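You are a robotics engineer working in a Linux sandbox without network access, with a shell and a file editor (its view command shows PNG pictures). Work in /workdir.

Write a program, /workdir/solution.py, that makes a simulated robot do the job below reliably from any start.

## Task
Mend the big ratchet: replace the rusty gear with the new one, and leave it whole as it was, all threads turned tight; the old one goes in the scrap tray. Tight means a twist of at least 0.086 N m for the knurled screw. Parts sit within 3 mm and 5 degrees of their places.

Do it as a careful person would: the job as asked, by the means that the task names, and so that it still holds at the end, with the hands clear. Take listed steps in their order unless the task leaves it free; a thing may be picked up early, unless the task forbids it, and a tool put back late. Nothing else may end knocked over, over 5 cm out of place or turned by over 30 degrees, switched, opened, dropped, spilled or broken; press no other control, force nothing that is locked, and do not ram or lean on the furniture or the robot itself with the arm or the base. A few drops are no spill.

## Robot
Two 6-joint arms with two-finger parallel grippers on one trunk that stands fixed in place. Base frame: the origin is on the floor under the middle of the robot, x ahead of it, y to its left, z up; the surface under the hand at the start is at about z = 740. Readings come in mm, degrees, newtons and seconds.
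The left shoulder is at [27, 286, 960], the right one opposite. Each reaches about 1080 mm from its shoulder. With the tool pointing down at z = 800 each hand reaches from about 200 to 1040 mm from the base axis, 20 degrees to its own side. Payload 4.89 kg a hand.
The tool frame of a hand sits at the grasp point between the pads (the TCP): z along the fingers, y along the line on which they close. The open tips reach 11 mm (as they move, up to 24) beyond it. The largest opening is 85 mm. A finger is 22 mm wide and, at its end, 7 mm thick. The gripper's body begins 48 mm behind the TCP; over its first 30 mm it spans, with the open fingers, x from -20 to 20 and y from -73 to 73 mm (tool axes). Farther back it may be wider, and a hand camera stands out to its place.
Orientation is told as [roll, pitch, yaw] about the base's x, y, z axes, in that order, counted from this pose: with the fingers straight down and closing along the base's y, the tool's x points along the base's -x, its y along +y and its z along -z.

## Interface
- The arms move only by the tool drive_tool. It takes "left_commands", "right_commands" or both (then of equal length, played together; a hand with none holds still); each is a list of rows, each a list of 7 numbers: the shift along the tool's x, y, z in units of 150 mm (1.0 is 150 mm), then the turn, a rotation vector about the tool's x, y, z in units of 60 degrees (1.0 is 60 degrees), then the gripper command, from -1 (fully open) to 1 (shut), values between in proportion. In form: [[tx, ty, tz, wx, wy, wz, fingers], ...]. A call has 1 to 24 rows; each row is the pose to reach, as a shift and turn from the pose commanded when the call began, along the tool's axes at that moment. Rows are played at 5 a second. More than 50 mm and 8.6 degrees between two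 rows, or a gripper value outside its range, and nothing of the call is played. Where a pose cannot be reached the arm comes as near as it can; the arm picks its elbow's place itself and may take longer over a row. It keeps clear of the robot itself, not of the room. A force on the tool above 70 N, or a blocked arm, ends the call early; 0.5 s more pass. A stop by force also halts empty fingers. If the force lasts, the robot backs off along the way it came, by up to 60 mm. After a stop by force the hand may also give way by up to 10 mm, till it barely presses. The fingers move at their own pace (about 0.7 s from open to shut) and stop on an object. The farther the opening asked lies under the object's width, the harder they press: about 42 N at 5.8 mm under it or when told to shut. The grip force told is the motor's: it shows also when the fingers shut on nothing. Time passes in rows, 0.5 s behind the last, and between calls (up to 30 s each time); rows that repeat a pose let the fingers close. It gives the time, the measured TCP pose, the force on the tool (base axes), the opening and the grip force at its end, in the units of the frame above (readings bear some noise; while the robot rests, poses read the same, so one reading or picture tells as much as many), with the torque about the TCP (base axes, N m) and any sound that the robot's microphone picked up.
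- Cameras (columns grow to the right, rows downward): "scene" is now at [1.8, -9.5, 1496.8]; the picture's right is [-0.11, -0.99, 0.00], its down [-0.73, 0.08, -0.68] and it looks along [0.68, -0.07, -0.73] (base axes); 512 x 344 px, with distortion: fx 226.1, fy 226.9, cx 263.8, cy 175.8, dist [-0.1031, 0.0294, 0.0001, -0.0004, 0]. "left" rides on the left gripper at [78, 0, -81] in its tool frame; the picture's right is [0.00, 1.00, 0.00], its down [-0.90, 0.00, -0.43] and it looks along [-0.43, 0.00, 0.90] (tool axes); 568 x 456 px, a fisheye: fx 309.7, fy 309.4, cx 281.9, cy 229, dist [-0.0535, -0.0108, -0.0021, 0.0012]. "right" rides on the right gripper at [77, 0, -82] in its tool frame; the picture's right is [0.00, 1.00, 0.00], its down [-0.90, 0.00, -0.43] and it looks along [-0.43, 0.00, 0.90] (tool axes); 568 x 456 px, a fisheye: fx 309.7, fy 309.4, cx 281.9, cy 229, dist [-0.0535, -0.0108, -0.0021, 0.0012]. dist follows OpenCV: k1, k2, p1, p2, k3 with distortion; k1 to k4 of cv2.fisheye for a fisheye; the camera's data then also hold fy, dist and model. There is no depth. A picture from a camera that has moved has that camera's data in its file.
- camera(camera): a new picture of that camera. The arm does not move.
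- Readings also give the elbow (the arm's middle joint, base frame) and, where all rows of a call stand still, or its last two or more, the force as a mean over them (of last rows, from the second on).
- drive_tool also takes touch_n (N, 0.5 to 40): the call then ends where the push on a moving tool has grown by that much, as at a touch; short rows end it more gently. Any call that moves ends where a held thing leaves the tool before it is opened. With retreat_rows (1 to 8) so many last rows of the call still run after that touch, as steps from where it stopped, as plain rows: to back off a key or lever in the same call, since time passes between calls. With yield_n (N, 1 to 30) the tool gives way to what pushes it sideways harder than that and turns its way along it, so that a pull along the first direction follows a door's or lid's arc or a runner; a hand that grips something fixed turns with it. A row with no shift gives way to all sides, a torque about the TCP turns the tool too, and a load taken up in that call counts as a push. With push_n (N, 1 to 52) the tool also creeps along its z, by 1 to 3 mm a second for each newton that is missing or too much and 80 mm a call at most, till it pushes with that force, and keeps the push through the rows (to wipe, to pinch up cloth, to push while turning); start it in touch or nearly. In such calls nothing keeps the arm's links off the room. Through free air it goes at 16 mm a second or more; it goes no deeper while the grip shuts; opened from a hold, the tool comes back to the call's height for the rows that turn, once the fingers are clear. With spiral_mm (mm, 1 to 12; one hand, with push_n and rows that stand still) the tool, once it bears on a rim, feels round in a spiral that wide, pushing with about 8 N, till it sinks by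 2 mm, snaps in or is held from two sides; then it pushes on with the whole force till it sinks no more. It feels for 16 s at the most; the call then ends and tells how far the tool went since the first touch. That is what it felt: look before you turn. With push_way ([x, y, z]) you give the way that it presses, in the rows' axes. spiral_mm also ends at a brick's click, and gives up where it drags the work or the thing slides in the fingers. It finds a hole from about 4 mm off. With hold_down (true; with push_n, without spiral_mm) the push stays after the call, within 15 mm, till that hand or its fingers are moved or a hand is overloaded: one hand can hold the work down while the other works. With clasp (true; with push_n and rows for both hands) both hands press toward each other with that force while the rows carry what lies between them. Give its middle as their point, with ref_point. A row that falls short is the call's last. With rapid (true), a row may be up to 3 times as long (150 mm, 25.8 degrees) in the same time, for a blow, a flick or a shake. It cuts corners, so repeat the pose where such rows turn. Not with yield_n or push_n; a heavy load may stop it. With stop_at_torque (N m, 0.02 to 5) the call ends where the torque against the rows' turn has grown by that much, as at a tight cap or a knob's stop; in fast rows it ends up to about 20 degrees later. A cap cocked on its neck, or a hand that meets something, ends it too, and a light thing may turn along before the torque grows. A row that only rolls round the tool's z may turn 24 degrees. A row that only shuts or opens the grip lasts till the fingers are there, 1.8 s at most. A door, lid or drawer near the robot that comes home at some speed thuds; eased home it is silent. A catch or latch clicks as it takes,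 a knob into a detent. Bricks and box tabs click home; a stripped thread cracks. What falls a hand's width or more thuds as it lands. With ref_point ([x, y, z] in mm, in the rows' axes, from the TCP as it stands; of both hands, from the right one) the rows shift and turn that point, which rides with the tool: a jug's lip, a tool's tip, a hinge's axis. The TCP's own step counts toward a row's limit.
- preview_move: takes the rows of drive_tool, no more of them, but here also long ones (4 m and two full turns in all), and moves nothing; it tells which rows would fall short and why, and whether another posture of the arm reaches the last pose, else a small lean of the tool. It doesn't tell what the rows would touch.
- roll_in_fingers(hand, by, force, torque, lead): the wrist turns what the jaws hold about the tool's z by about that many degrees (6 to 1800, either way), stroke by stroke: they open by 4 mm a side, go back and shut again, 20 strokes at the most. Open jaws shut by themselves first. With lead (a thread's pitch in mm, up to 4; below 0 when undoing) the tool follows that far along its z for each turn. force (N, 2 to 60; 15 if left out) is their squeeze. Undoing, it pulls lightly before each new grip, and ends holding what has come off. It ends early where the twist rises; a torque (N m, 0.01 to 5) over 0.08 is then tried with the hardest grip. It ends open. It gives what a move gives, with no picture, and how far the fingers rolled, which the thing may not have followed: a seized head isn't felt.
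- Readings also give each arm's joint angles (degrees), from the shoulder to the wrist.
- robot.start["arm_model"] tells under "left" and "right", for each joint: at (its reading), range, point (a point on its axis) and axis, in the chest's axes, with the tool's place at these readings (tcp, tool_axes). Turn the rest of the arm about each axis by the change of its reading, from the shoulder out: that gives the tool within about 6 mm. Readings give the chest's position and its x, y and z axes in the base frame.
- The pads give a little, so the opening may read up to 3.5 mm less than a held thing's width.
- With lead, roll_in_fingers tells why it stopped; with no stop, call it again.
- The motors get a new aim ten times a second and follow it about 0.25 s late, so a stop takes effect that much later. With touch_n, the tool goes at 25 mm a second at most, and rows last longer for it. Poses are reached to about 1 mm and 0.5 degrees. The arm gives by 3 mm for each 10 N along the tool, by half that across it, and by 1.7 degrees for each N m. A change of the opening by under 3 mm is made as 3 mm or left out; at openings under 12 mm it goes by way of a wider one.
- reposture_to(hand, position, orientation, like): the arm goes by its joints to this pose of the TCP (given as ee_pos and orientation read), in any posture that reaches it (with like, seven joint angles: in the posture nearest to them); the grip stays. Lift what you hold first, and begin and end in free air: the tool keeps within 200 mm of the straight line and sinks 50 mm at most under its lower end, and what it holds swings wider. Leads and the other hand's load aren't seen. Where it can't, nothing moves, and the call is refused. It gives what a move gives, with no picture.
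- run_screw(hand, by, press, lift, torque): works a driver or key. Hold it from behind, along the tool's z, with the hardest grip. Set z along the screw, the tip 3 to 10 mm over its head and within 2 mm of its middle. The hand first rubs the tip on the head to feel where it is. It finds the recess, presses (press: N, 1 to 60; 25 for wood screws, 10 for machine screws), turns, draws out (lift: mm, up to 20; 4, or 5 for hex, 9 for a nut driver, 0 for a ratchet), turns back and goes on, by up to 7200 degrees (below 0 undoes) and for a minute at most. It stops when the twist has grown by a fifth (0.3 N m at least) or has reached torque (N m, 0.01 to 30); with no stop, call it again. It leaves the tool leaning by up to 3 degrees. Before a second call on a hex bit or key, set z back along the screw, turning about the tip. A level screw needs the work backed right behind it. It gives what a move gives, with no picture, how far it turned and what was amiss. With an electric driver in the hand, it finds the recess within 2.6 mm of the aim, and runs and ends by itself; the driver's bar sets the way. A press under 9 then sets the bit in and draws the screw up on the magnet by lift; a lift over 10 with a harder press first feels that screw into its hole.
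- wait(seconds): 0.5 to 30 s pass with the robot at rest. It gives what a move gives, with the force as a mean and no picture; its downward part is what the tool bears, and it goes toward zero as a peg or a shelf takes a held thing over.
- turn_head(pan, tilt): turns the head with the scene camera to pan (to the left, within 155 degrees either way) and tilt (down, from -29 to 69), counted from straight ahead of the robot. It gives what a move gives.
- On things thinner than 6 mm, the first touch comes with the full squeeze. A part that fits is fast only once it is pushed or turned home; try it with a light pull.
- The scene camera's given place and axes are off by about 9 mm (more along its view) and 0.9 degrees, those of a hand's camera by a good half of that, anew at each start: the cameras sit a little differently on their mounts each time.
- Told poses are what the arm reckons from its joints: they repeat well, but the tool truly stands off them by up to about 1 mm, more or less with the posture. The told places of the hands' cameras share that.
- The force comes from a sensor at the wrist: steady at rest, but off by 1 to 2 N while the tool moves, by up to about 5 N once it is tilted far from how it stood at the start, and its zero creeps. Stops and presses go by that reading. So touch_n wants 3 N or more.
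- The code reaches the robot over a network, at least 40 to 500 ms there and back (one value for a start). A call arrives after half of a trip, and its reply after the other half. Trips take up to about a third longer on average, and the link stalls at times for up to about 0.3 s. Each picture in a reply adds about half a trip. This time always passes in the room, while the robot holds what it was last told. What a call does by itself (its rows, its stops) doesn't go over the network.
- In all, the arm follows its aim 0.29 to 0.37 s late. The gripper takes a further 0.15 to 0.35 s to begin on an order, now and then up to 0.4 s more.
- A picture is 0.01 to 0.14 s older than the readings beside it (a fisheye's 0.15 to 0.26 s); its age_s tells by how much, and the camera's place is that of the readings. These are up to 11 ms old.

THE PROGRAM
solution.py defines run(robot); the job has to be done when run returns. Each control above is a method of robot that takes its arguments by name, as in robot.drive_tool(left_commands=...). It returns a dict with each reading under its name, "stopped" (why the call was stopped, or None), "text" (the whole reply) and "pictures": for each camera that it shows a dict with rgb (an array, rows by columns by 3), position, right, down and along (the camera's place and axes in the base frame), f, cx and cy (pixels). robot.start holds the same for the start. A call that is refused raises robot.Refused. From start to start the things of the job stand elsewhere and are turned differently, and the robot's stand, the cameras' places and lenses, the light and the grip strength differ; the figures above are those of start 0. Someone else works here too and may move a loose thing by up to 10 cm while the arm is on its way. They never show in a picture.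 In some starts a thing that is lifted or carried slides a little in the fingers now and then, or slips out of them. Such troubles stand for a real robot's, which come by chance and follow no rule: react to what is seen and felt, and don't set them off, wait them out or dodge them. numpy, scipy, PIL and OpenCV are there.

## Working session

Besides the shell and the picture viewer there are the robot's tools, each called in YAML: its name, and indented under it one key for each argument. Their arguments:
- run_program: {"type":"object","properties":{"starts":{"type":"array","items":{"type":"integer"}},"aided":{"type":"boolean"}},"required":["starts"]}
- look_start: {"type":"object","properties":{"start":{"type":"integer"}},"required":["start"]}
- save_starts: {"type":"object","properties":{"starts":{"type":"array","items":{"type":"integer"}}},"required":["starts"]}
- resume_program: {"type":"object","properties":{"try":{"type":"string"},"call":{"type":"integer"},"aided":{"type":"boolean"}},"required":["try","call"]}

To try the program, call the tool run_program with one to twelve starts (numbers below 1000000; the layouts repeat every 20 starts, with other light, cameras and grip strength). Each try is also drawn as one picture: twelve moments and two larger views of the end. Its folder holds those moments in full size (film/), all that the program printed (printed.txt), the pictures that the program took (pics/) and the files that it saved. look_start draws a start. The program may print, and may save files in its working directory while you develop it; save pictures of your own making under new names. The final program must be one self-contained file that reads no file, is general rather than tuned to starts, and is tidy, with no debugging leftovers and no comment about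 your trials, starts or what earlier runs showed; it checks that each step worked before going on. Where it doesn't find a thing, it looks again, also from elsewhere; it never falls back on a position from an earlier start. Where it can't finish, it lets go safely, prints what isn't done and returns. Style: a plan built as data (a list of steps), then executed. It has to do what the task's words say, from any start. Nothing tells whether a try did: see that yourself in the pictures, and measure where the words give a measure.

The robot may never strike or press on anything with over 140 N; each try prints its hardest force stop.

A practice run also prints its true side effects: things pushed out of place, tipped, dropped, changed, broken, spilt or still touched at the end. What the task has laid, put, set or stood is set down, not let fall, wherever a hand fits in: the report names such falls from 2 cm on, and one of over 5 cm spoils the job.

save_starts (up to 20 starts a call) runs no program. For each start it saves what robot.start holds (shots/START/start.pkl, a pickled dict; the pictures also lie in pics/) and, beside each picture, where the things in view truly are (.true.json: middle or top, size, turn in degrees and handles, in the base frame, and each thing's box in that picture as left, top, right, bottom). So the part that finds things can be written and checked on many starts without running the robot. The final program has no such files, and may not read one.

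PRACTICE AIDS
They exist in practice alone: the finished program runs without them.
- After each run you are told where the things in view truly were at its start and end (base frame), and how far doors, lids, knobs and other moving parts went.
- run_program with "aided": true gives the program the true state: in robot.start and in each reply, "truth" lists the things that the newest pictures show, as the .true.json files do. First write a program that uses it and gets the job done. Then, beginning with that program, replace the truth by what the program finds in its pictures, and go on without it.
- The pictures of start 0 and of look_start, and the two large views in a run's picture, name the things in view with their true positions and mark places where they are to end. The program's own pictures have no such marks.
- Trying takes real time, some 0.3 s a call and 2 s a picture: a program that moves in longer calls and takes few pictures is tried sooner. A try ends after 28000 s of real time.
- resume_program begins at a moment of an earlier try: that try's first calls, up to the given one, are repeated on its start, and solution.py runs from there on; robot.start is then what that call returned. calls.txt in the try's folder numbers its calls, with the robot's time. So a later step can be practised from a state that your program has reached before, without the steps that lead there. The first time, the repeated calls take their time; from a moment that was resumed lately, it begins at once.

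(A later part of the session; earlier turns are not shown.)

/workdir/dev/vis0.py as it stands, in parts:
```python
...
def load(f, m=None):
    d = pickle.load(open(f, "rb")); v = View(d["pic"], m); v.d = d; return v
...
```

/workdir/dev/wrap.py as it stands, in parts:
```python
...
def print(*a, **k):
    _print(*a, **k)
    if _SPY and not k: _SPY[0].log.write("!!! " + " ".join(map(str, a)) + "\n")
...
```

run_program:
  starts: [124,116,119,117,110,106]
  aided: true

```text
start 124: the program ran to its end; ended at 995 s after 583 calls; force stops 0; side effects: none; picture: runs/044_start124/film.png
truly, at the start (base frame, mm): new gear middle [579.0, -32.0, 771.0], turned 129.0 degrees; ratchet cover middle [680.0, -77.0, 797.0], turned -90.0 degrees; knurled screw middle [680.0, -93.0, 796.0], turned -90.0 degrees; knurled screw middle [680.0, -130.0, 796.0], turned -90.0 degrees; rusty gear middle [680.0, -40.0, 794.0], turned -90.0 degrees; scrap top [698.0, 127.0, 744.0], turned -92.0 degrees; screw block middle [565.0, -290.0, 750.0], turned -90.0 degrees; scrap tray middle [698.0, 127.0, 756.0], turned -92.0 degrees; leaflet middle [921.0, -196.0, 873.0], turned -90.0 degrees; gear block middle [555.0, -170.0, 746.0], turned -90.0 degrees
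truly, at the end (base frame, mm): new gear middle [680.0, -40.0, 795.0], turned 92.0 degrees; ratchet cover middle [680.0, -77.0, 797.0], turned -90.0 degrees; knurled screw middle [680.0, -93.0, 796.0], turned -167.0 degrees; knurled screw middle [680.0, -130.0, 796.0], turned -93.0 degrees; rusty gear middle [700.0, 128.0, 775.0], turned -90.0 degrees; scrap top [698.0, 127.0, 744.0], turned -92.0 degrees; screw block middle [566.0, -290.0, 750.0], turned -90.0 degrees; gear block middle [555.0, -170.0, 746.0], turned -90.0 degrees; scrap tray middle [698.0, 127.0, 756.0], turned -92.0 degrees
arming off 102
DROP of width 38.6 at [ 679.1 -133.1  860.2]
Trying to take off the cover: it slipped out of the fingers
arming old 26
DROP of width 19.0 at [679.5 -40.7 867.6]
Trying to put the rusty gear in the scrap tray: it slipped out of the fingers
arming new 41
DROP of width 19.0 at [577.1 -32.  868. ]
Trying to fit the new gear: it slipped out of the fingers
arming on 23
DROP of width 38.6 at [ 678.9 -134.4  859.4]
Trying to put on the cover: it slipped out of the fingers
The ratchet is mended, and the rusty gear is in the scrap tray.
calls 583

start 116: the program ran to its end; ended at 1060 s after 689 calls; force stops 0; side effects: none; picture: runs/044_start116/film.png
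truly, at the start (base frame, mm): new gear middle [598.0, 14.0, 771.0], turned 7.0 degrees; ratchet cover middle [780.0, -27.0, 797.0], turned -90.0 degrees; knurled screw middle [780.0, -43.0, 796.0], turned -90.0 degrees; knurled screw middle [780.0, -80.0, 796.0], turned -90.0 degrees; rusty gear middle [780.0, 10.0, 794.0], turned -90.0 degrees; scrap top [688.0, 188.0, 744.0], turned -71.0 degrees; scrap tray middle [688.0, 188.0, 756.0], turned -71.0 degrees; screw block middle [665.0, -240.0, 750.0], turned -90.0 degrees; gear block middle [655.0, -120.0, 746.0], turned -90.0 degrees
truly, at the end (base frame, mm): new gear middle [780.0, 10.0, 795.0], turned 0.0 degrees; ratchet cover middle [779.0, -27.0, 797.0], turned -89.0 degrees; knurled screw middle [780.0, -43.0, 796.0], turned -145.0 degrees; knurled screw middle [780.0, -80.0, 796.0], turned 13.0 degrees; rusty gear middle [690.0, 188.0, 775.0], turned -90.0 degrees; scrap top [688.0, 188.0, 744.0], turned -71.0 degrees; screw block middle [665.0, -240.0, 750.0], turned -90.0 degrees; scrap tray middle [688.0, 188.0, 756.0], turned -71.0 degrees; gear block middle [655.0, -120.0, 746.0], turned -90.0 degrees
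arming off 102
DROP of width 38.6 at [780.1 -83.8 860.1]
Trying to take off the cover: it slipped out of the fingers
Trying to gather the screws: a fallen screw cannot be taken where it lies
arming old 141
DROP of width 19.0 at [716.1 137.5 868.3]
Trying to put the rusty gear in the scrap tray: it slipped out of the fingers
arming new 47
DROP of width 19.0 at [599.2  13.8 867.8]
Trying to fit the new gear: it slipped out of the fingers
arming on 50
DROP of width 38.6 at [780.8 -37.2 859.5]
Trying to put on the cover: it slipped out of the fingers
The ratchet is mended, and the rusty gear is in the scrap tray.
calls 689

start 119: the program ran to its end; ended at 1504 s after 882 calls; force stops 0; side effects: none; picture: runs/044_start119/film.png
truly, at the start (base frame, mm): new gear middle [567.0, 46.0, 771.0], turned -144.0 degrees; ratchet cover middle [730.0, 23.0, 797.0], turned -90.0 degrees; knurled screw middle [730.0, 7.0, 796.0], turned -90.0 degrees; knurled screw middle [730.0, -30.0, 796.0], turned -90.0 degrees; rusty gear middle [730.0, 60.0, 794.0], turned -90.0 degrees; scrap top [626.0, 275.0, 744.0], turned -85.0 degrees; screw block middle [615.0, -190.0, 750.0], turned -90.0 degrees; gear block middle [605.0, -70.0, 746.0], turned -90.0 degrees; scrap tray middle [626.0, 275.0, 756.0], turned -85.0 degrees
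truly, at the end (base frame, mm): new gear middle [730.0, 60.0, 795.0], turned 91.0 degrees; ratchet cover middle [730.0, 23.0, 797.0], turned -90.0 degrees; knurled screw middle [730.0, 7.0, 796.0], turned 12.0 degrees; knurled screw middle [730.0, -30.0, 796.0], turned -77.0 degrees; rusty gear middle [611.0, 272.0, 763.0], turned -80.0 degrees; scrap top [621.0, 275.0, 744.0], turned -85.0 degrees; scrap tray middle [621.0, 275.0, 756.0], turned -85.0 degrees; screw block middle [618.0, -193.0, 750.0], turned -90.0 degrees; gear block middle [605.0, -70.0, 746.0], turned -90.0 degrees
arming off 95
DROP of width 38.6 at [729.  -33.  860.3]
Trying to take off the cover: it slipped out of the fingers
arming old 146
DROP of width 19.0 at [664.7 195.5 867.6]
Trying to put the rusty gear in the scrap tray: it slipped out of the fingers
arming new 194
DROP of width 19.0 at [730.3  59.8 867.5]
Trying to fit the new gear: it slipped out of the fingers
Trying to fit the new gear: the fingers closed to 0.0 mm where 19.0 mm were due
arming on 89
DROP of width 38.6 at [730.3  37.1 858.7]
Trying to put on the cover: it slipped out of the fingers
Trying to put on the cover: the cover does not sit right
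The ratchet is mended, and the rusty gear is in the scrap tray.
calls 882

start 117: the program ran to its end; ended at 886 s after 597 calls; force stops 0; side effects: none; picture: runs/044_start117/film.png
truly, at the start (base frame, mm): new gear middle [662.0, -10.0, 771.0], turned 135.0 degrees; ratchet cover middle [780.0, -127.0, 797.0], turned -90.0 degrees; knurled screw middle [780.0, -143.0, 796.0], turned -90.0 degrees; knurled screw middle [780.0, -180.0, 796.0], turned -90.0 degrees; rusty gear middle [780.0, -90.0, 794.0], turned -90.0 degrees; scrap top [895.0, 107.0, 744.0], turned -74.0 degrees; screw block middle [665.0, -340.0, 750.0], turned -90.0 degrees; gear block middle [655.0, -220.0, 746.0], turned -90.0 degrees; leaflet middle [1006.0, -252.0, 873.0], turned -95.0 degrees; scrap tray middle [895.0, 107.0, 756.0], turned -74.0 degrees
truly, at the end (base frame, mm): new gear middle [662.0, -10.0, 771.0], turned 135.0 degrees; ratchet cover middle [779.0, -220.0, 800.0], turned -91.0 degrees; knurled screw middle [767.0, -276.0, 752.0], turned -144.0 degrees; rusty gear middle [825.0, 50.0, 759.0], turned 82.0 degrees; scrap top [895.0, 107.0, 744.0], turned -74.0 degrees; gear block middle [656.0, -220.0, 746.0], turned -90.0 degrees; screw block middle [665.0, -340.0, 750.0], turned -90.0 degrees; leaflet middle [1006.0, -252.0, 873.0], turned -95.0 degrees; scrap tray middle [895.0, 107.0, 756.0], turned -74.0 degrees
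arming off 123
DROP of width 38.6 at [ 780.  -183.8  860.4]
Trying to take off the cover: it slipped out of the fingers
Trying to gather the screws: a fallen screw cannot be taken where it lies
Trying to gather the screws: a fallen screw cannot be taken where it lies
arming old 88
DROP of width 19.0 at [822.6 -14.9 868.1]
Trying to put the rusty gear in the scrap tray: it slipped out of the fingers
Trying to put the rusty gear in the scrap tray: the scrap tray is nowhere to be seen
Trying to put the rusty gear in the scrap tray: the scrap tray is nowhere to be seen
Trying to put the rusty gear in the scrap tray: the scrap tray is nowhere to be seen
Trying to put the rusty gear in the scrap tray: the scrap tray is nowhere to be seen
Trying to put the rusty gear in the scrap tray: the scrap tray is nowhere to be seen
Not done: put the rusty gear in the scrap tray; arm; hint; fit the new gear; arm; put on the cover; start the inner screw; start the outer screw; tighten the outer screw; tighten the inner screw; square up the new gear; look the ratchet over
calls 597

start 110: the program ran to its end; ended at 1256 s after 664 calls; force stops 2, the hardest at 81 N; side effects: none; picture: runs/044_start110/film.png
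truly, at the start (base frame, mm): new gear middle [714.0, -142.0, 771.0], turned -35.0 degrees; ratchet cover middle [630.0, -77.0, 797.0], turned -90.0 degrees; knurled screw middle [630.0, -93.0, 796.0], turned -90.0 degrees; knurled screw middle [630.0, -130.0, 796.0], turned -90.0 degrees; rusty gear middle [630.0, -40.0, 794.0], turned -90.0 degrees; scrap top [655.0, 191.0, 744.0], turned -125.0 degrees; screw block middle [515.0, -290.0, 750.0], turned -90.0 degrees; scrap tray middle [655.0, 191.0, 756.0], turned -125.0 degrees; gear block middle [505.0, -170.0, 746.0], turned -90.0 degrees; leaflet middle [886.0, -139.0, 873.0], turned -91.0 degrees
truly, at the end (base frame, mm): new gear middle [759.0, -88.0, 759.0], turned 90.0 degrees; ratchet cover middle [629.0, -171.0, 800.0], turned -91.0 degrees; knurled screw middle [628.0, -187.0, 800.0], turned 4.0 degrees; knurled screw middle [518.0, -270.0, 761.0], turned -54.0 degrees; rusty gear middle [646.0, 192.0, 763.0], turned 102.0 degrees; scrap top [657.0, 194.0, 744.0], turned -123.0 degrees; gear block middle [505.0, -170.0, 746.0], turned -90.0 degrees; screw block middle [517.0, -290.0, 750.0], turned -91.0 degrees; leaflet middle [886.0, -139.0, 873.0], turned -91.0 degrees; scrap tray middle [657.0, 194.0, 756.0], turned -123.0 degrees
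arming off 72
DROP of width 38.6 at [ 630.2 -110.   860.2]
Trying to take off the cover: it slipped out of the fingers
arming old 179
DROP of width 19.0 at [649.4 133.5 867.8]
Trying to put the rusty gear in the scrap tray: it slipped out of the fingers
arming new 166
DROP of width 19.0 at [653.1 -39.3 868.6]
Trying to fit the new gear: it slipped out of the fingers
Trying to fit the new gear: the new gear is nowhere to be seen
Trying to fit the new gear: stopped in row 7 (left hand): the force on the tool passed its limit at 81 N (the readings are from after the stop) (hand on the other arm); the commanded pose is now the measured one
Trying to fit the new gear: the new gear is nowhere to be seen
Trying to fit the new gear: stopped in row 7 (left hand): the force on the tool passed its limit at 81 N (the readings are from after the stop) (hand on the other arm); the commanded pose is now the measured one
Trying to fit the new gear: the new gear is nowhere to be seen
Not done: fit the new gear; arm; put on the cover; start the inner screw; start the outer screw; tighten the outer screw; tighten the inner screw; square up the new gear; look the ratchet over
calls 664

start 106: the program ran to its end; ended at 1267 s after 816 calls; force stops 0; side effects: none; picture: runs/044_start106/film.png
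truly, at the start (base frame, mm): new gear middle [709.0, -50.0, 771.0], turned -128.0 degrees; ratchet cover middle [630.0, 73.0, 797.0], turned -90.0 degrees; knurled screw middle [630.0, 57.0, 796.0], turned -90.0 degrees; knurled screw middle [630.0, 20.0, 796.0], turned -90.0 degrees; rusty gear middle [630.0, 110.0, 794.0], turned -90.0 degrees; scrap top [642.0, 264.0, 744.0], turned -94.0 degrees; scrap tray middle [642.0, 264.0, 756.0], turned -94.0 degrees; screw block middle [515.0, -140.0, 750.0], turned -90.0 degrees; gear block middle [505.0, -20.0, 746.0], turned -90.0 degrees; leaflet middle [879.0, 30.0, 873.0], turned -92.0 degrees
truly, at the end (base frame, mm): new gear middle [630.0, 110.0, 795.0], turned -91.0 degrees; ratchet cover middle [629.0, 73.0, 797.0], turned -90.0 degrees; knurled screw middle [630.0, 57.0, 796.0], turned 107.0 degrees; knurled screw middle [630.0, 20.0, 796.0], turned 36.0 degrees; rusty gear middle [642.0, 242.0, 775.0], turned -94.0 degrees; scrap top [642.0, 264.0, 744.0], turned -94.0 degrees; scrap tray middle [642.0, 264.0, 756.0], turned -94.0 degrees; screw block middle [515.0, -140.0, 750.0], turned -90.0 degrees
arming off 79
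DROP of width 38.6 at [630.4  40.7 860.1]
Trying to take off the cover: it slipped out of the fingers
arming old 166
DROP of width 19.0 at [643.4 265.9 867.6]
Trying to put the rusty gear in the scrap tray: it slipped out of the fingers
arming new 187
DROP of width 19.0 at [699.9 110.  867.6]
Trying to fit the new gear: it slipped out of the fingers
arming on 28
DROP of width 38.6 at [631.1  16.6 859.8]
Trying to put on the cover: it slipped out of the fingers
The ratchet is mended, and the rusty gear is in the scrap tray.
calls 816
```

```bash
cd /workdir; grep -n -B7 '!!!.*other arm' runs/044_start110/log.txt | cut -c1-200 | head -10; grep ' l [0-9]' runs/044_start110/log.txt | tail -3 | cut -c1-200; grep -n 'survey r [0-9]' runs/044_start110/log.txt | tail -14 | cut -c1-170; grep 'put the rusty\|scrap_old' runs/044_start117/log.txt | grep 'camera\|!!!' | sed -n '5,20p' | cut -c1-160
```

```text
465-467 893.9 fit_new_gear>standing_new_gear>look_for>inspect_part r 5 p[680.5, -131.0, 859.7] o[-0.2, 0.1, 49.8] F[1.3, -0.4, -1.0] T0.0 op85.3/0.0 
466-469 895.3 fit_new_gear>standing_new_gear>look_for>inspect_part r camera p[680.5, -131.0, 859.7] o[-0.2, 0.1, 49.7] F[1.3, -0.2, -1.3] T0.0 op85.3/0.0 
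467-      fit fit_in_space n76: 669.00 -128.89 yaw 30.77 z 798.8 score 0.19
468-      fit_part the new gear: 630.6 -91.2 804.2 yaw 165 tilt 101 score 0.91 | [new gear 759 -88 759 y90 t104] [ratchet cover 629 -171 800 y-91 t3] [screw1 628 -187 800 y4 t3] [screw2 518 -270 761 y
469-470 902.1 fit_new_gear>standing_new_gear>look_for>survey r 10 p[500.0, 129.9, 1000.4] o[-0.4, 8.2, -0.1] F[-0.3, 0.2, -1.3] T0.0 op85.3/0.1 
470-472 903.6 fit_new_gear>standing_new_gear>look_for>survey r camera p[500.3, 130.7, 1000.4] o[-0.3, 8.3, 0.0] F[-0.1, -0.7, -1.2] T0.0 op85.3/0.1 
471-473 906.6 fit_new_gear>standing_new_gear>look_for>inspect_part>peer r 10 p[504.7, 319.1, 945.8] o[3.5, 3.7, 0.2] F[0.9, -2.1, -0.8] T-0.03 op85.3/0.1  (left hand): the force on the tool passed its
472:!!! Trying to fit the new gear: stopped in row 7 (left hand): the force on the tool passed its limit at 81 N (the readings are from after the stop) (hand on the other arm); the commanded pose is n
--
561-578 1095.5 fit_new_gear>standing_new_gear>look_for>inspect_part r 5 p[679.9, -135.5, 860.1] o[0.0, -0.2, 49.9] F[0.1, 0.4, -0.9] T0.0 op85.3/0.1 
321 633.6 scrap_old_gear>put_down>rise l 3 p[646.1, 191.2, 875.2] o[-0.1, 0.0, -73.6] F[-0.2, 0.3, -0.7] T-0.03 op78.3/0.0 
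322 637.0 scrap_old_gear>lies_in_tray>look_at_tray>look_at>peer l 10 p[692.0, 194.1, 940.5] o[-0.2, 14.9, -0.2] F[0.2, 0.1, -0.9] T-0.02 op78.3/0.0 
325 641.9 scrap_old_gear l 7 p[520.4, 431.1, 999.7] o[-0.1, -0.1, -0.2] F[0.0, 0.0, -0.8] T0.0 op78.3/0.1 
513:520 993.1 fit_new_gear>standing_new_gear>look_for>survey r 5 p[499.8, -250.1, 999.3] o[0.1, 7.8, -0.1] F[1.0, -0.5, -0.4] T-0.01 op85.3/0.0 
523:532 1015.0 fit_new_gear>standing_new_gear>look_for>survey r 10 p[500.4, 130.8, 998.7] o[-0.1, 8.1, -0.1] F[0.7, -0.3, -1.1] T-0.01 op85.3/0.0 
528:538 1029.4 fit_new_gear>standing_new_gear>look_for>survey r 3 p[687.2, 185.2, 936.3] o[-0.8, 6.4, -0.4] F[0.4, 0.0, -0.9] T0.0 op85.3/0.1 ['right hand out of reach, a
549:560 1069.2 fit_new_gear>standing_new_gear>look_for>survey r 9 p[590.7, -60.1, 1000.1] o[0.0, 8.1, -0.1] F[0.1, -0.5, -0.9] T-0.02 op85.3/0.1 
551:563 1073.1 fit_new_gear>standing_new_gear>look_for>survey r 3 p[688.9, -9.8, 998.7] o[-0.2, 8.4, 0.0] F[-0.3, -0.8, -0.1] T-0.02 op85.3/0.2 
553:566 1077.6 fit_new_gear>standing_new_gear>look_for>survey r 6 p[690.6, -239.7, 1000.6] o[0.1, 8.2, 0.0] F[-0.5, -0.3, -0.5] T0.0 op85.3/0.0 
555:569 1082.0 fit_new_gear>standing_new_gear>look_for>survey r 5 p[499.8, -249.9, 1000.1] o[-0.1, 8.1, -0.1] F[0.4, -0.1, -0.2] T-0.01 op85.3/0.0 
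565:581 1103.8 fit_new_gear>standing_new_gear>look_for>survey r 10 p[500.4, 130.1, 1000.4] o[-0.2, 7.9, -0.3] F[0.0, 0.1, -0.1] T-0.02 op85.3/0.0 
586:604 1147.4 fit_new_gear>standing_new_gear>look_for>survey r 9 p[589.3, -60.0, 1000.1] o[-0.2, 8.0, 0.0] F[0.9, -0.1, -1.7] T-0.02 op85.3/0.0 
588:607 1151.3 fit_new_gear>standing_new_gear>look_for>survey r 3 p[689.2, -8.3, 1000.2] o[-0.2, 8.3, -0.2] F[0.2, -1.6, -0.8] T-0.03 op85.3/0.1 
590:610 1155.7 fit_new_gear>standing_new_gear>look_for>survey r 6 p[691.4, -240.0, 1000.4] o[0.0, 8.2, -0.2] F[0.3, 0.6, -0.4] T0.0 op85.3/0.0 
592:613 1160.1 fit_new_gear>standing_new_gear>look_for>survey r 5 p[500.8, -251.1, 999.9] o[-0.1, 8.0, -0.3] F[0.6, -1.0, -0.3] T-0.02 op85.3/0.0 
602:625 1182.2 fit_new_gear>standing_new_gear>look_for>survey r 10 p[500.0, 129.4, 1000.4] o[0.0, 7.7, -0.2] F[-0.1, -0.8, -0.6] T-0.01 op85.3/0.1 
625:650 1232.7 fit_new_gear>standing_new_gear>look_for>survey r 11 p[686.6, 156.1, 994.1] o[-0.3, 7.2, 1.8] F[0.4, 0.2, -0.5] T-0.01 op85.3/0.1 ['right hand out of reach,
486 754.2 scrap_old_gear>look_for>inspect_part l camera p[789.2, -92.6, 860.6] o[0.2, 0.2, -50.0] F[0.6, -0.3, -0.3] T-0.01 op85.2/0.0 
489 757.1 scrap_old_gear>look_for>inspect_part l camera p[788.0, -92.4, 859.4] o[0.1, 0.2, 50.0] F[0.2, 0.3, -0.9] T0.0 op85.2/0.0 
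493 762.5 scrap_old_gear>take_gear>grip_square l camera p[779.9, -90.1, 861.4] o[0.2, 0.2, 0.5] F[0.5, 0.1, -0.6] T-0.02 op40.3/0.1 
!!! Trying to put the rusty gear in the scrap tray: it slipped out of the fingers
506 780.8 scrap_old_gear>lies_in_tray>look_at_tray>look_at>survey l camera p[590.0, 59.6, 1000.3] o[-0.3, 7.7, 0.0] F[0.9, -0.1, -0.1] T-0.04 op37.2/0.1 
509 783.2 scrap_old_gear>lies_in_tray>look_at_tray>look_at>survey l camera p[689.5, 9.6, 1000.1] o[0.4, 8.3, 0.1] F[0.5, -0.3, -0.5] T-0.02 op37.2/0.1 
512 786.5 scrap_old_gear>lies_in_tray>look_at_tray>look_at>survey l camera p[690.5, 239.5, 999.4] o[0.1, 7.8, 0.0] F[0.9, -0.6, -0.4] T-0.03 op37.2/0.0 
515 789.4 scrap_old_gear>lies_in_tray>look_at_tray>look_at>survey l camera p[499.8, 249.1, 1000.6] o[0.1, 7.8, 0.0] F[0.9, 0.3, -0.4] T-0.02 op37.2/0.1 
518 793.1 scrap_old_gear>lies_in_tray>look_at_tray>look_at>survey l camera p[500.3, -129.7, 1001.1] o[0.0, 7.8, 0.0] F[1.4, 0.2, -0.4] T-0.02 op37.2/0.0 
521 796.2 scrap_old_gear>lies_in_tray>look_at_tray>look_at>survey l camera p[674.6, -165.7, 999.8] o[0.0, 7.8, 0.0] F[1.1, -0.3, 0.1] T-0.04 op37.2/0.1 
!!! Trying to put the rusty gear in the scrap tray: the scrap tray is nowhere to be seen
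525 801.8 scrap_old_gear>lies_in_tray>look_at_tray>look_at>survey l camera p[589.6, 60.3, 1000.5] o[0.0, 7.4, 0.2] F[1.0, -0.3, -0.3] T-0.03 op37.2/0.0 
528 804.3 scrap_old_gear>lies_in_tray>look_at_tray>look_at>survey l camera p[688.6, 9.1, 999.0] o[0.1, 8.0, 0.2] F[1.0, 0.1, -0.5] T-0.01 op37.2/0.2 
531 808.3 scrap_old_gear>lies_in_tray>look_at_tray>look_at>survey l camera p[691.7, 239.4, 1000.4] o[0.2, 8.0, 0.2] F[0.6, -0.2, 0.0] T-0.02 op37.2/0.2 
534 811.2 scrap_old_gear>lies_in_tray>look_at_tray>look_at>survey l camera p[499.5, 249.7, 1001.4] o[0.2, 8.0, 0.2] F[1.0, -0.2, -0.3] T-0.02 op37.2/0.1 
537 815.7 scrap_old_gear>lies_in_tray>look_at_tray>look_at>survey l camera p[499.3, -128.4, 1000.1] o[0.1, 8.0, 0.2] F[1.2, -0.4, -0.3] T-0.03 op37.2/0.0 
```

View /workdir/runs/044_start110/film.png

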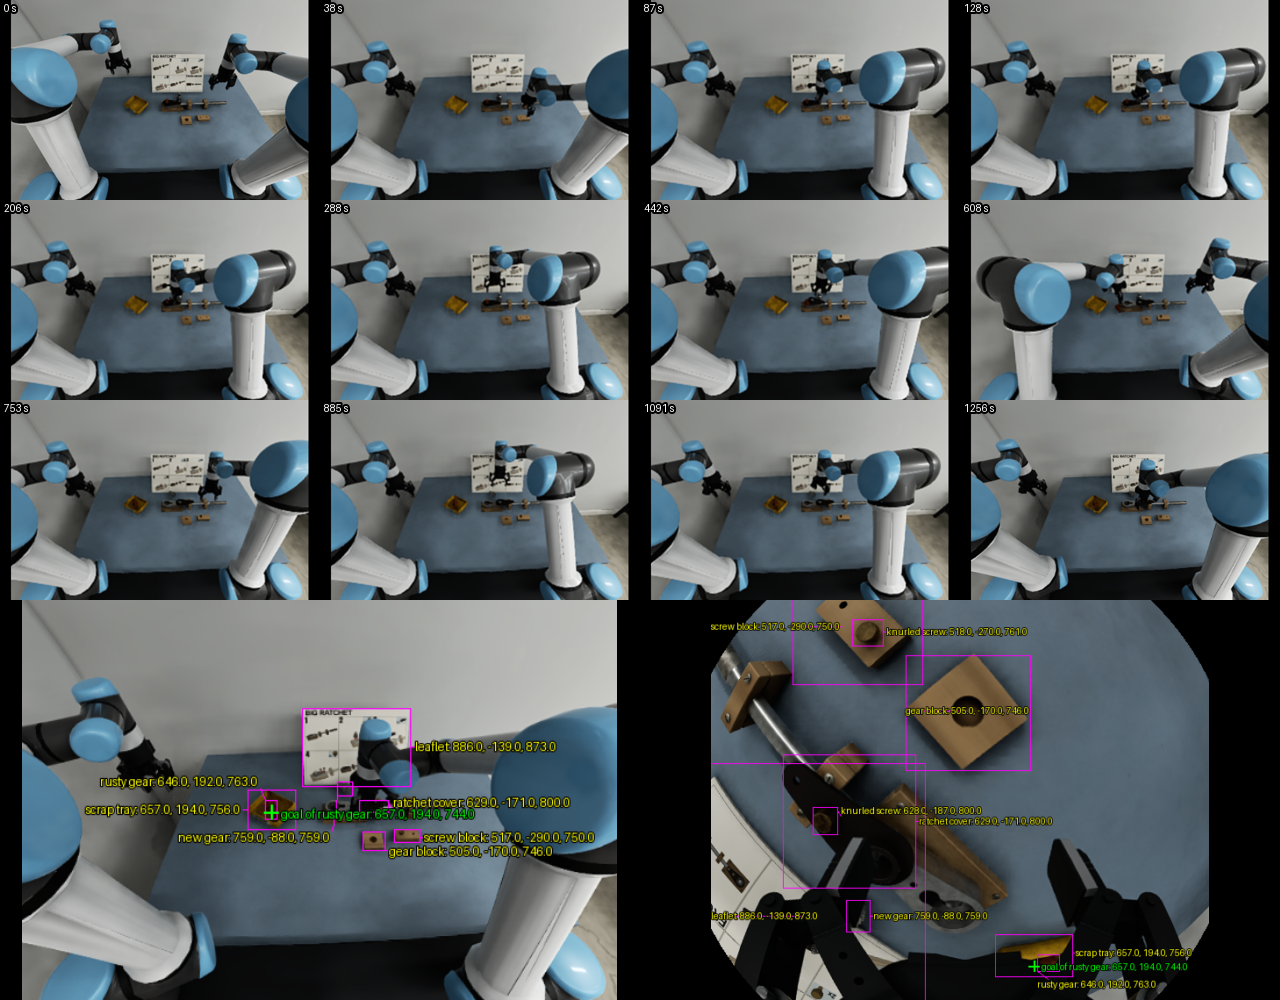

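```bash
cd /workdir; awk '$1>=497 && $1<=505' runs/044_start117/log.txt | cut -c1-260; grep 'look_at_tray' runs/044_start117/log.txt | head -8 | cut -c1-260; python3 - <<'E'
import json,glob,numpy as np
for s in range(20):
    T={}
    for f in glob.glob('shots/%d/**/*.true.json'%s,recursive=True):
        t=json.load(open(f)); t=t['things'] if isinstance(t,dict) else t
        for x in t: T[x['name']]=x
    G=np.array(T['rusty gear']['centre'][:2]); L=T.get('leaflet'); g=np.array(T['new gear']['centre'][:2])
    print(s,G,'gear',g-G,'leaflet',L and (np.array(L['centre'][:2])-G,L['yaw'],L['tilt'],L['size']))
E
```

```text
497 767.7 scrap_old_gear>take_gear>grip_square>take>set_grip l 1 p[780.0, -89.7, 830.6] o[0.2, 0.2, 0.5] F[-0.1, 0.8, -0.2] T-0.01 op18.7/31.9  [rusty gear 780 -90 795 y-89 t0]
498 769.0 scrap_old_gear>take_gear l 3 p[780.0, -89.9, 840.7] o[0.2, 0.2, 0.5] F[0.4, 0.0, -4.0] T-0.03 op18.7/31.9  [rusty gear 780 -90 805 y-90 t0]
499 771.1 scrap_old_gear l 7 p[822.6, -14.9, 868.1] o[0.2, 0.1, 0.5] F[0.6, 0.7, -0.8] T-0.02 op25.2/0.0  [rusty gear 825 50 759 y82 t108]
501 775.0 let_go>set_grip l 1 p[822.5, -15.1, 868.0] o[0.2, 0.1, 0.5] F[0.9, 0.5, -0.9] T-0.01 op37.2/0.1 
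502 775.8 let_go>rise l 1 p[822.4, -15.0, 874.9] o[0.2, 0.1, 0.5] F[1.0, 0.2, -0.9] T-0.03 op37.2/0.0 
503 777.3 scrap_old_gear>lies_in_tray>look_at_tray>look_at>peer l 4 p[890.1, 65.0, 915.8] o[0.1, -0.1, 0.0] F[0.7, 0.1, -0.3] T-0.02 op37.2/0.1 ['left hand out of reach, approached as far as the arm can: row 3 (row 3: joint 3 at its end (1 is at the shoulder);
504 779.7 scrap_old_gear>lies_in_tray>look_at_tray>look_at>survey l 7 p[589.5, 59.5, 1000.7] o[-0.3, 7.6, 0.0] F[0.7, 0.0, 0.1] T-0.04 op37.2/0.0 
472 740.8 scrap_old_gear>lies_in_tray>look_at_tray>look_at>survey l 9 p[589.9, 60.1, 998.7] o[0.0, 7.6, 0.1] F[0.9, -0.2, -0.5] T-0.02 op85.2/0.0 
474 741.8 scrap_old_gear>lies_in_tray>look_at_tray>look_at>survey l camera p[590.0, 59.7, 999.5] o[0.1, 7.7, 0.1] F[1.1, -0.2, -0.5] T-0.03 op85.2/0.0 
475 744.5 scrap_old_gear>lies_in_tray>look_at_tray>look_at>peer l 8 p[897.6, 102.7, 940.0] o[-0.2, 0.2, 0.0] F[0.5, 0.1, -0.3] T-0.03 op85.2/0.1 ['left hand out of reach, approached as far as the arm can: row 8 (row 8: joint 3 at its end (1 is at the shoulder)
477 745.6 scrap_old_gear>lies_in_tray>look_at_tray>look_at>peer l camera p[897.6, 102.7, 940.2] o[-0.2, 0.2, 0.0] F[0.5, 0.4, -0.7] T-0.03 op85.2/0.1 
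478 746.6 scrap_old_gear>lies_in_tray>look_at_tray>look_at>peer l 1 p[899.1, 103.8, 940.5] o[-0.3, 0.0, 0.0] F[0.6, 0.0, -0.8] T-0.03 op85.2/0.0 ['left hand out of reach, approached as far as the arm can: row 1 (row 1: joint 3 at its end (1 is at the shoulder)
480 747.7 scrap_old_gear>lies_in_tray>look_at_tray>look_at>peer l camera p[899.0, 103.8, 940.5] o[-0.3, 0.0, 0.0] F[0.5, 0.0, -0.5] T-0.03 op85.2/0.0 
503 777.3 scrap_old_gear>lies_in_tray>look_at_tray>look_at>peer l 4 p[890.1, 65.0, 915.8] o[0.1, -0.1, 0.0] F[0.7, 0.1, -0.3] T-0.02 op37.2/0.1 ['left hand out of reach, approached as far as the arm can: row 3 (row 3: joint 3 at its end (1 is at the shoulder);
504 779.7 scrap_old_gear>lies_in_tray>look_at_tray>look_at>survey l 7 p[589.5, 59.5, 1000.7] o[-0.3, 7.6, 0.0] F[0.7, 0.0, 0.1] T-0.04 op37.2/0.0 
0 [730. -90.] gear [-157.  -13.] leaflet None
1 [680. -40.] gear [  75. -137.] leaflet (array([240., -83.]), -96.0, 0, [420.0, 193.0, 265.0])
2 [730.  10.] gear [-212.  -86.] leaflet None
3 [730.  10.] gear [-116.  -23.] leaflet None
4 [680. -40.] gear [-101.    9.] leaflet (array([ 241., -156.]), -90.0, 0, [420.0, 193.0, 265.0])
5 [630.  10.] gear [ 81. -96.] leaflet (array([ 230., -112.]), -91.0, 0, [420.0, 193.0, 265.0])
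6 [630. 110.] gear [  79. -160.] leaflet (array([249., -80.]), -92.0, 0, [420.0, 193.0, 265.0])
7 [630.  60.] gear [-114.  -23.] leaflet (array([178., -47.]), -93.0, 0, [420.0, 193.0, 265.0])
8 [730.  10.] gear [-159.  -41.] leaflet None
9 [730.  10.] gear [-165.    6.] leaflet None
10 [630. -40.] gear [  84. -102.] leaflet None
11 [730.  60.] gear [-260. -118.] leaflet None
12 [730.  10.] gear [-218.  -36.] leaflet (array([ 166., -130.]), -89.0, 0, [420.0, 193.0, 265.0])
13 [730.  10.] gear [-123.   -8.] leaflet None
14 [680. 110.] gear [  81. -105.] leaflet None
15 [780. -40.] gear [-115. -134.] leaflet None
16 [780.  10.] gear [-182.    4.] leaflet None
17 [780. -90.] gear [-118.   79.] leaflet None
18 [730.  10.] gear [79. -6.] leaflet None
19 [730.  60.] gear [-163.  -14.] leaflet (array([230., -79.]), -97.0, 0, [420.0, 193.0, 265.0])
```

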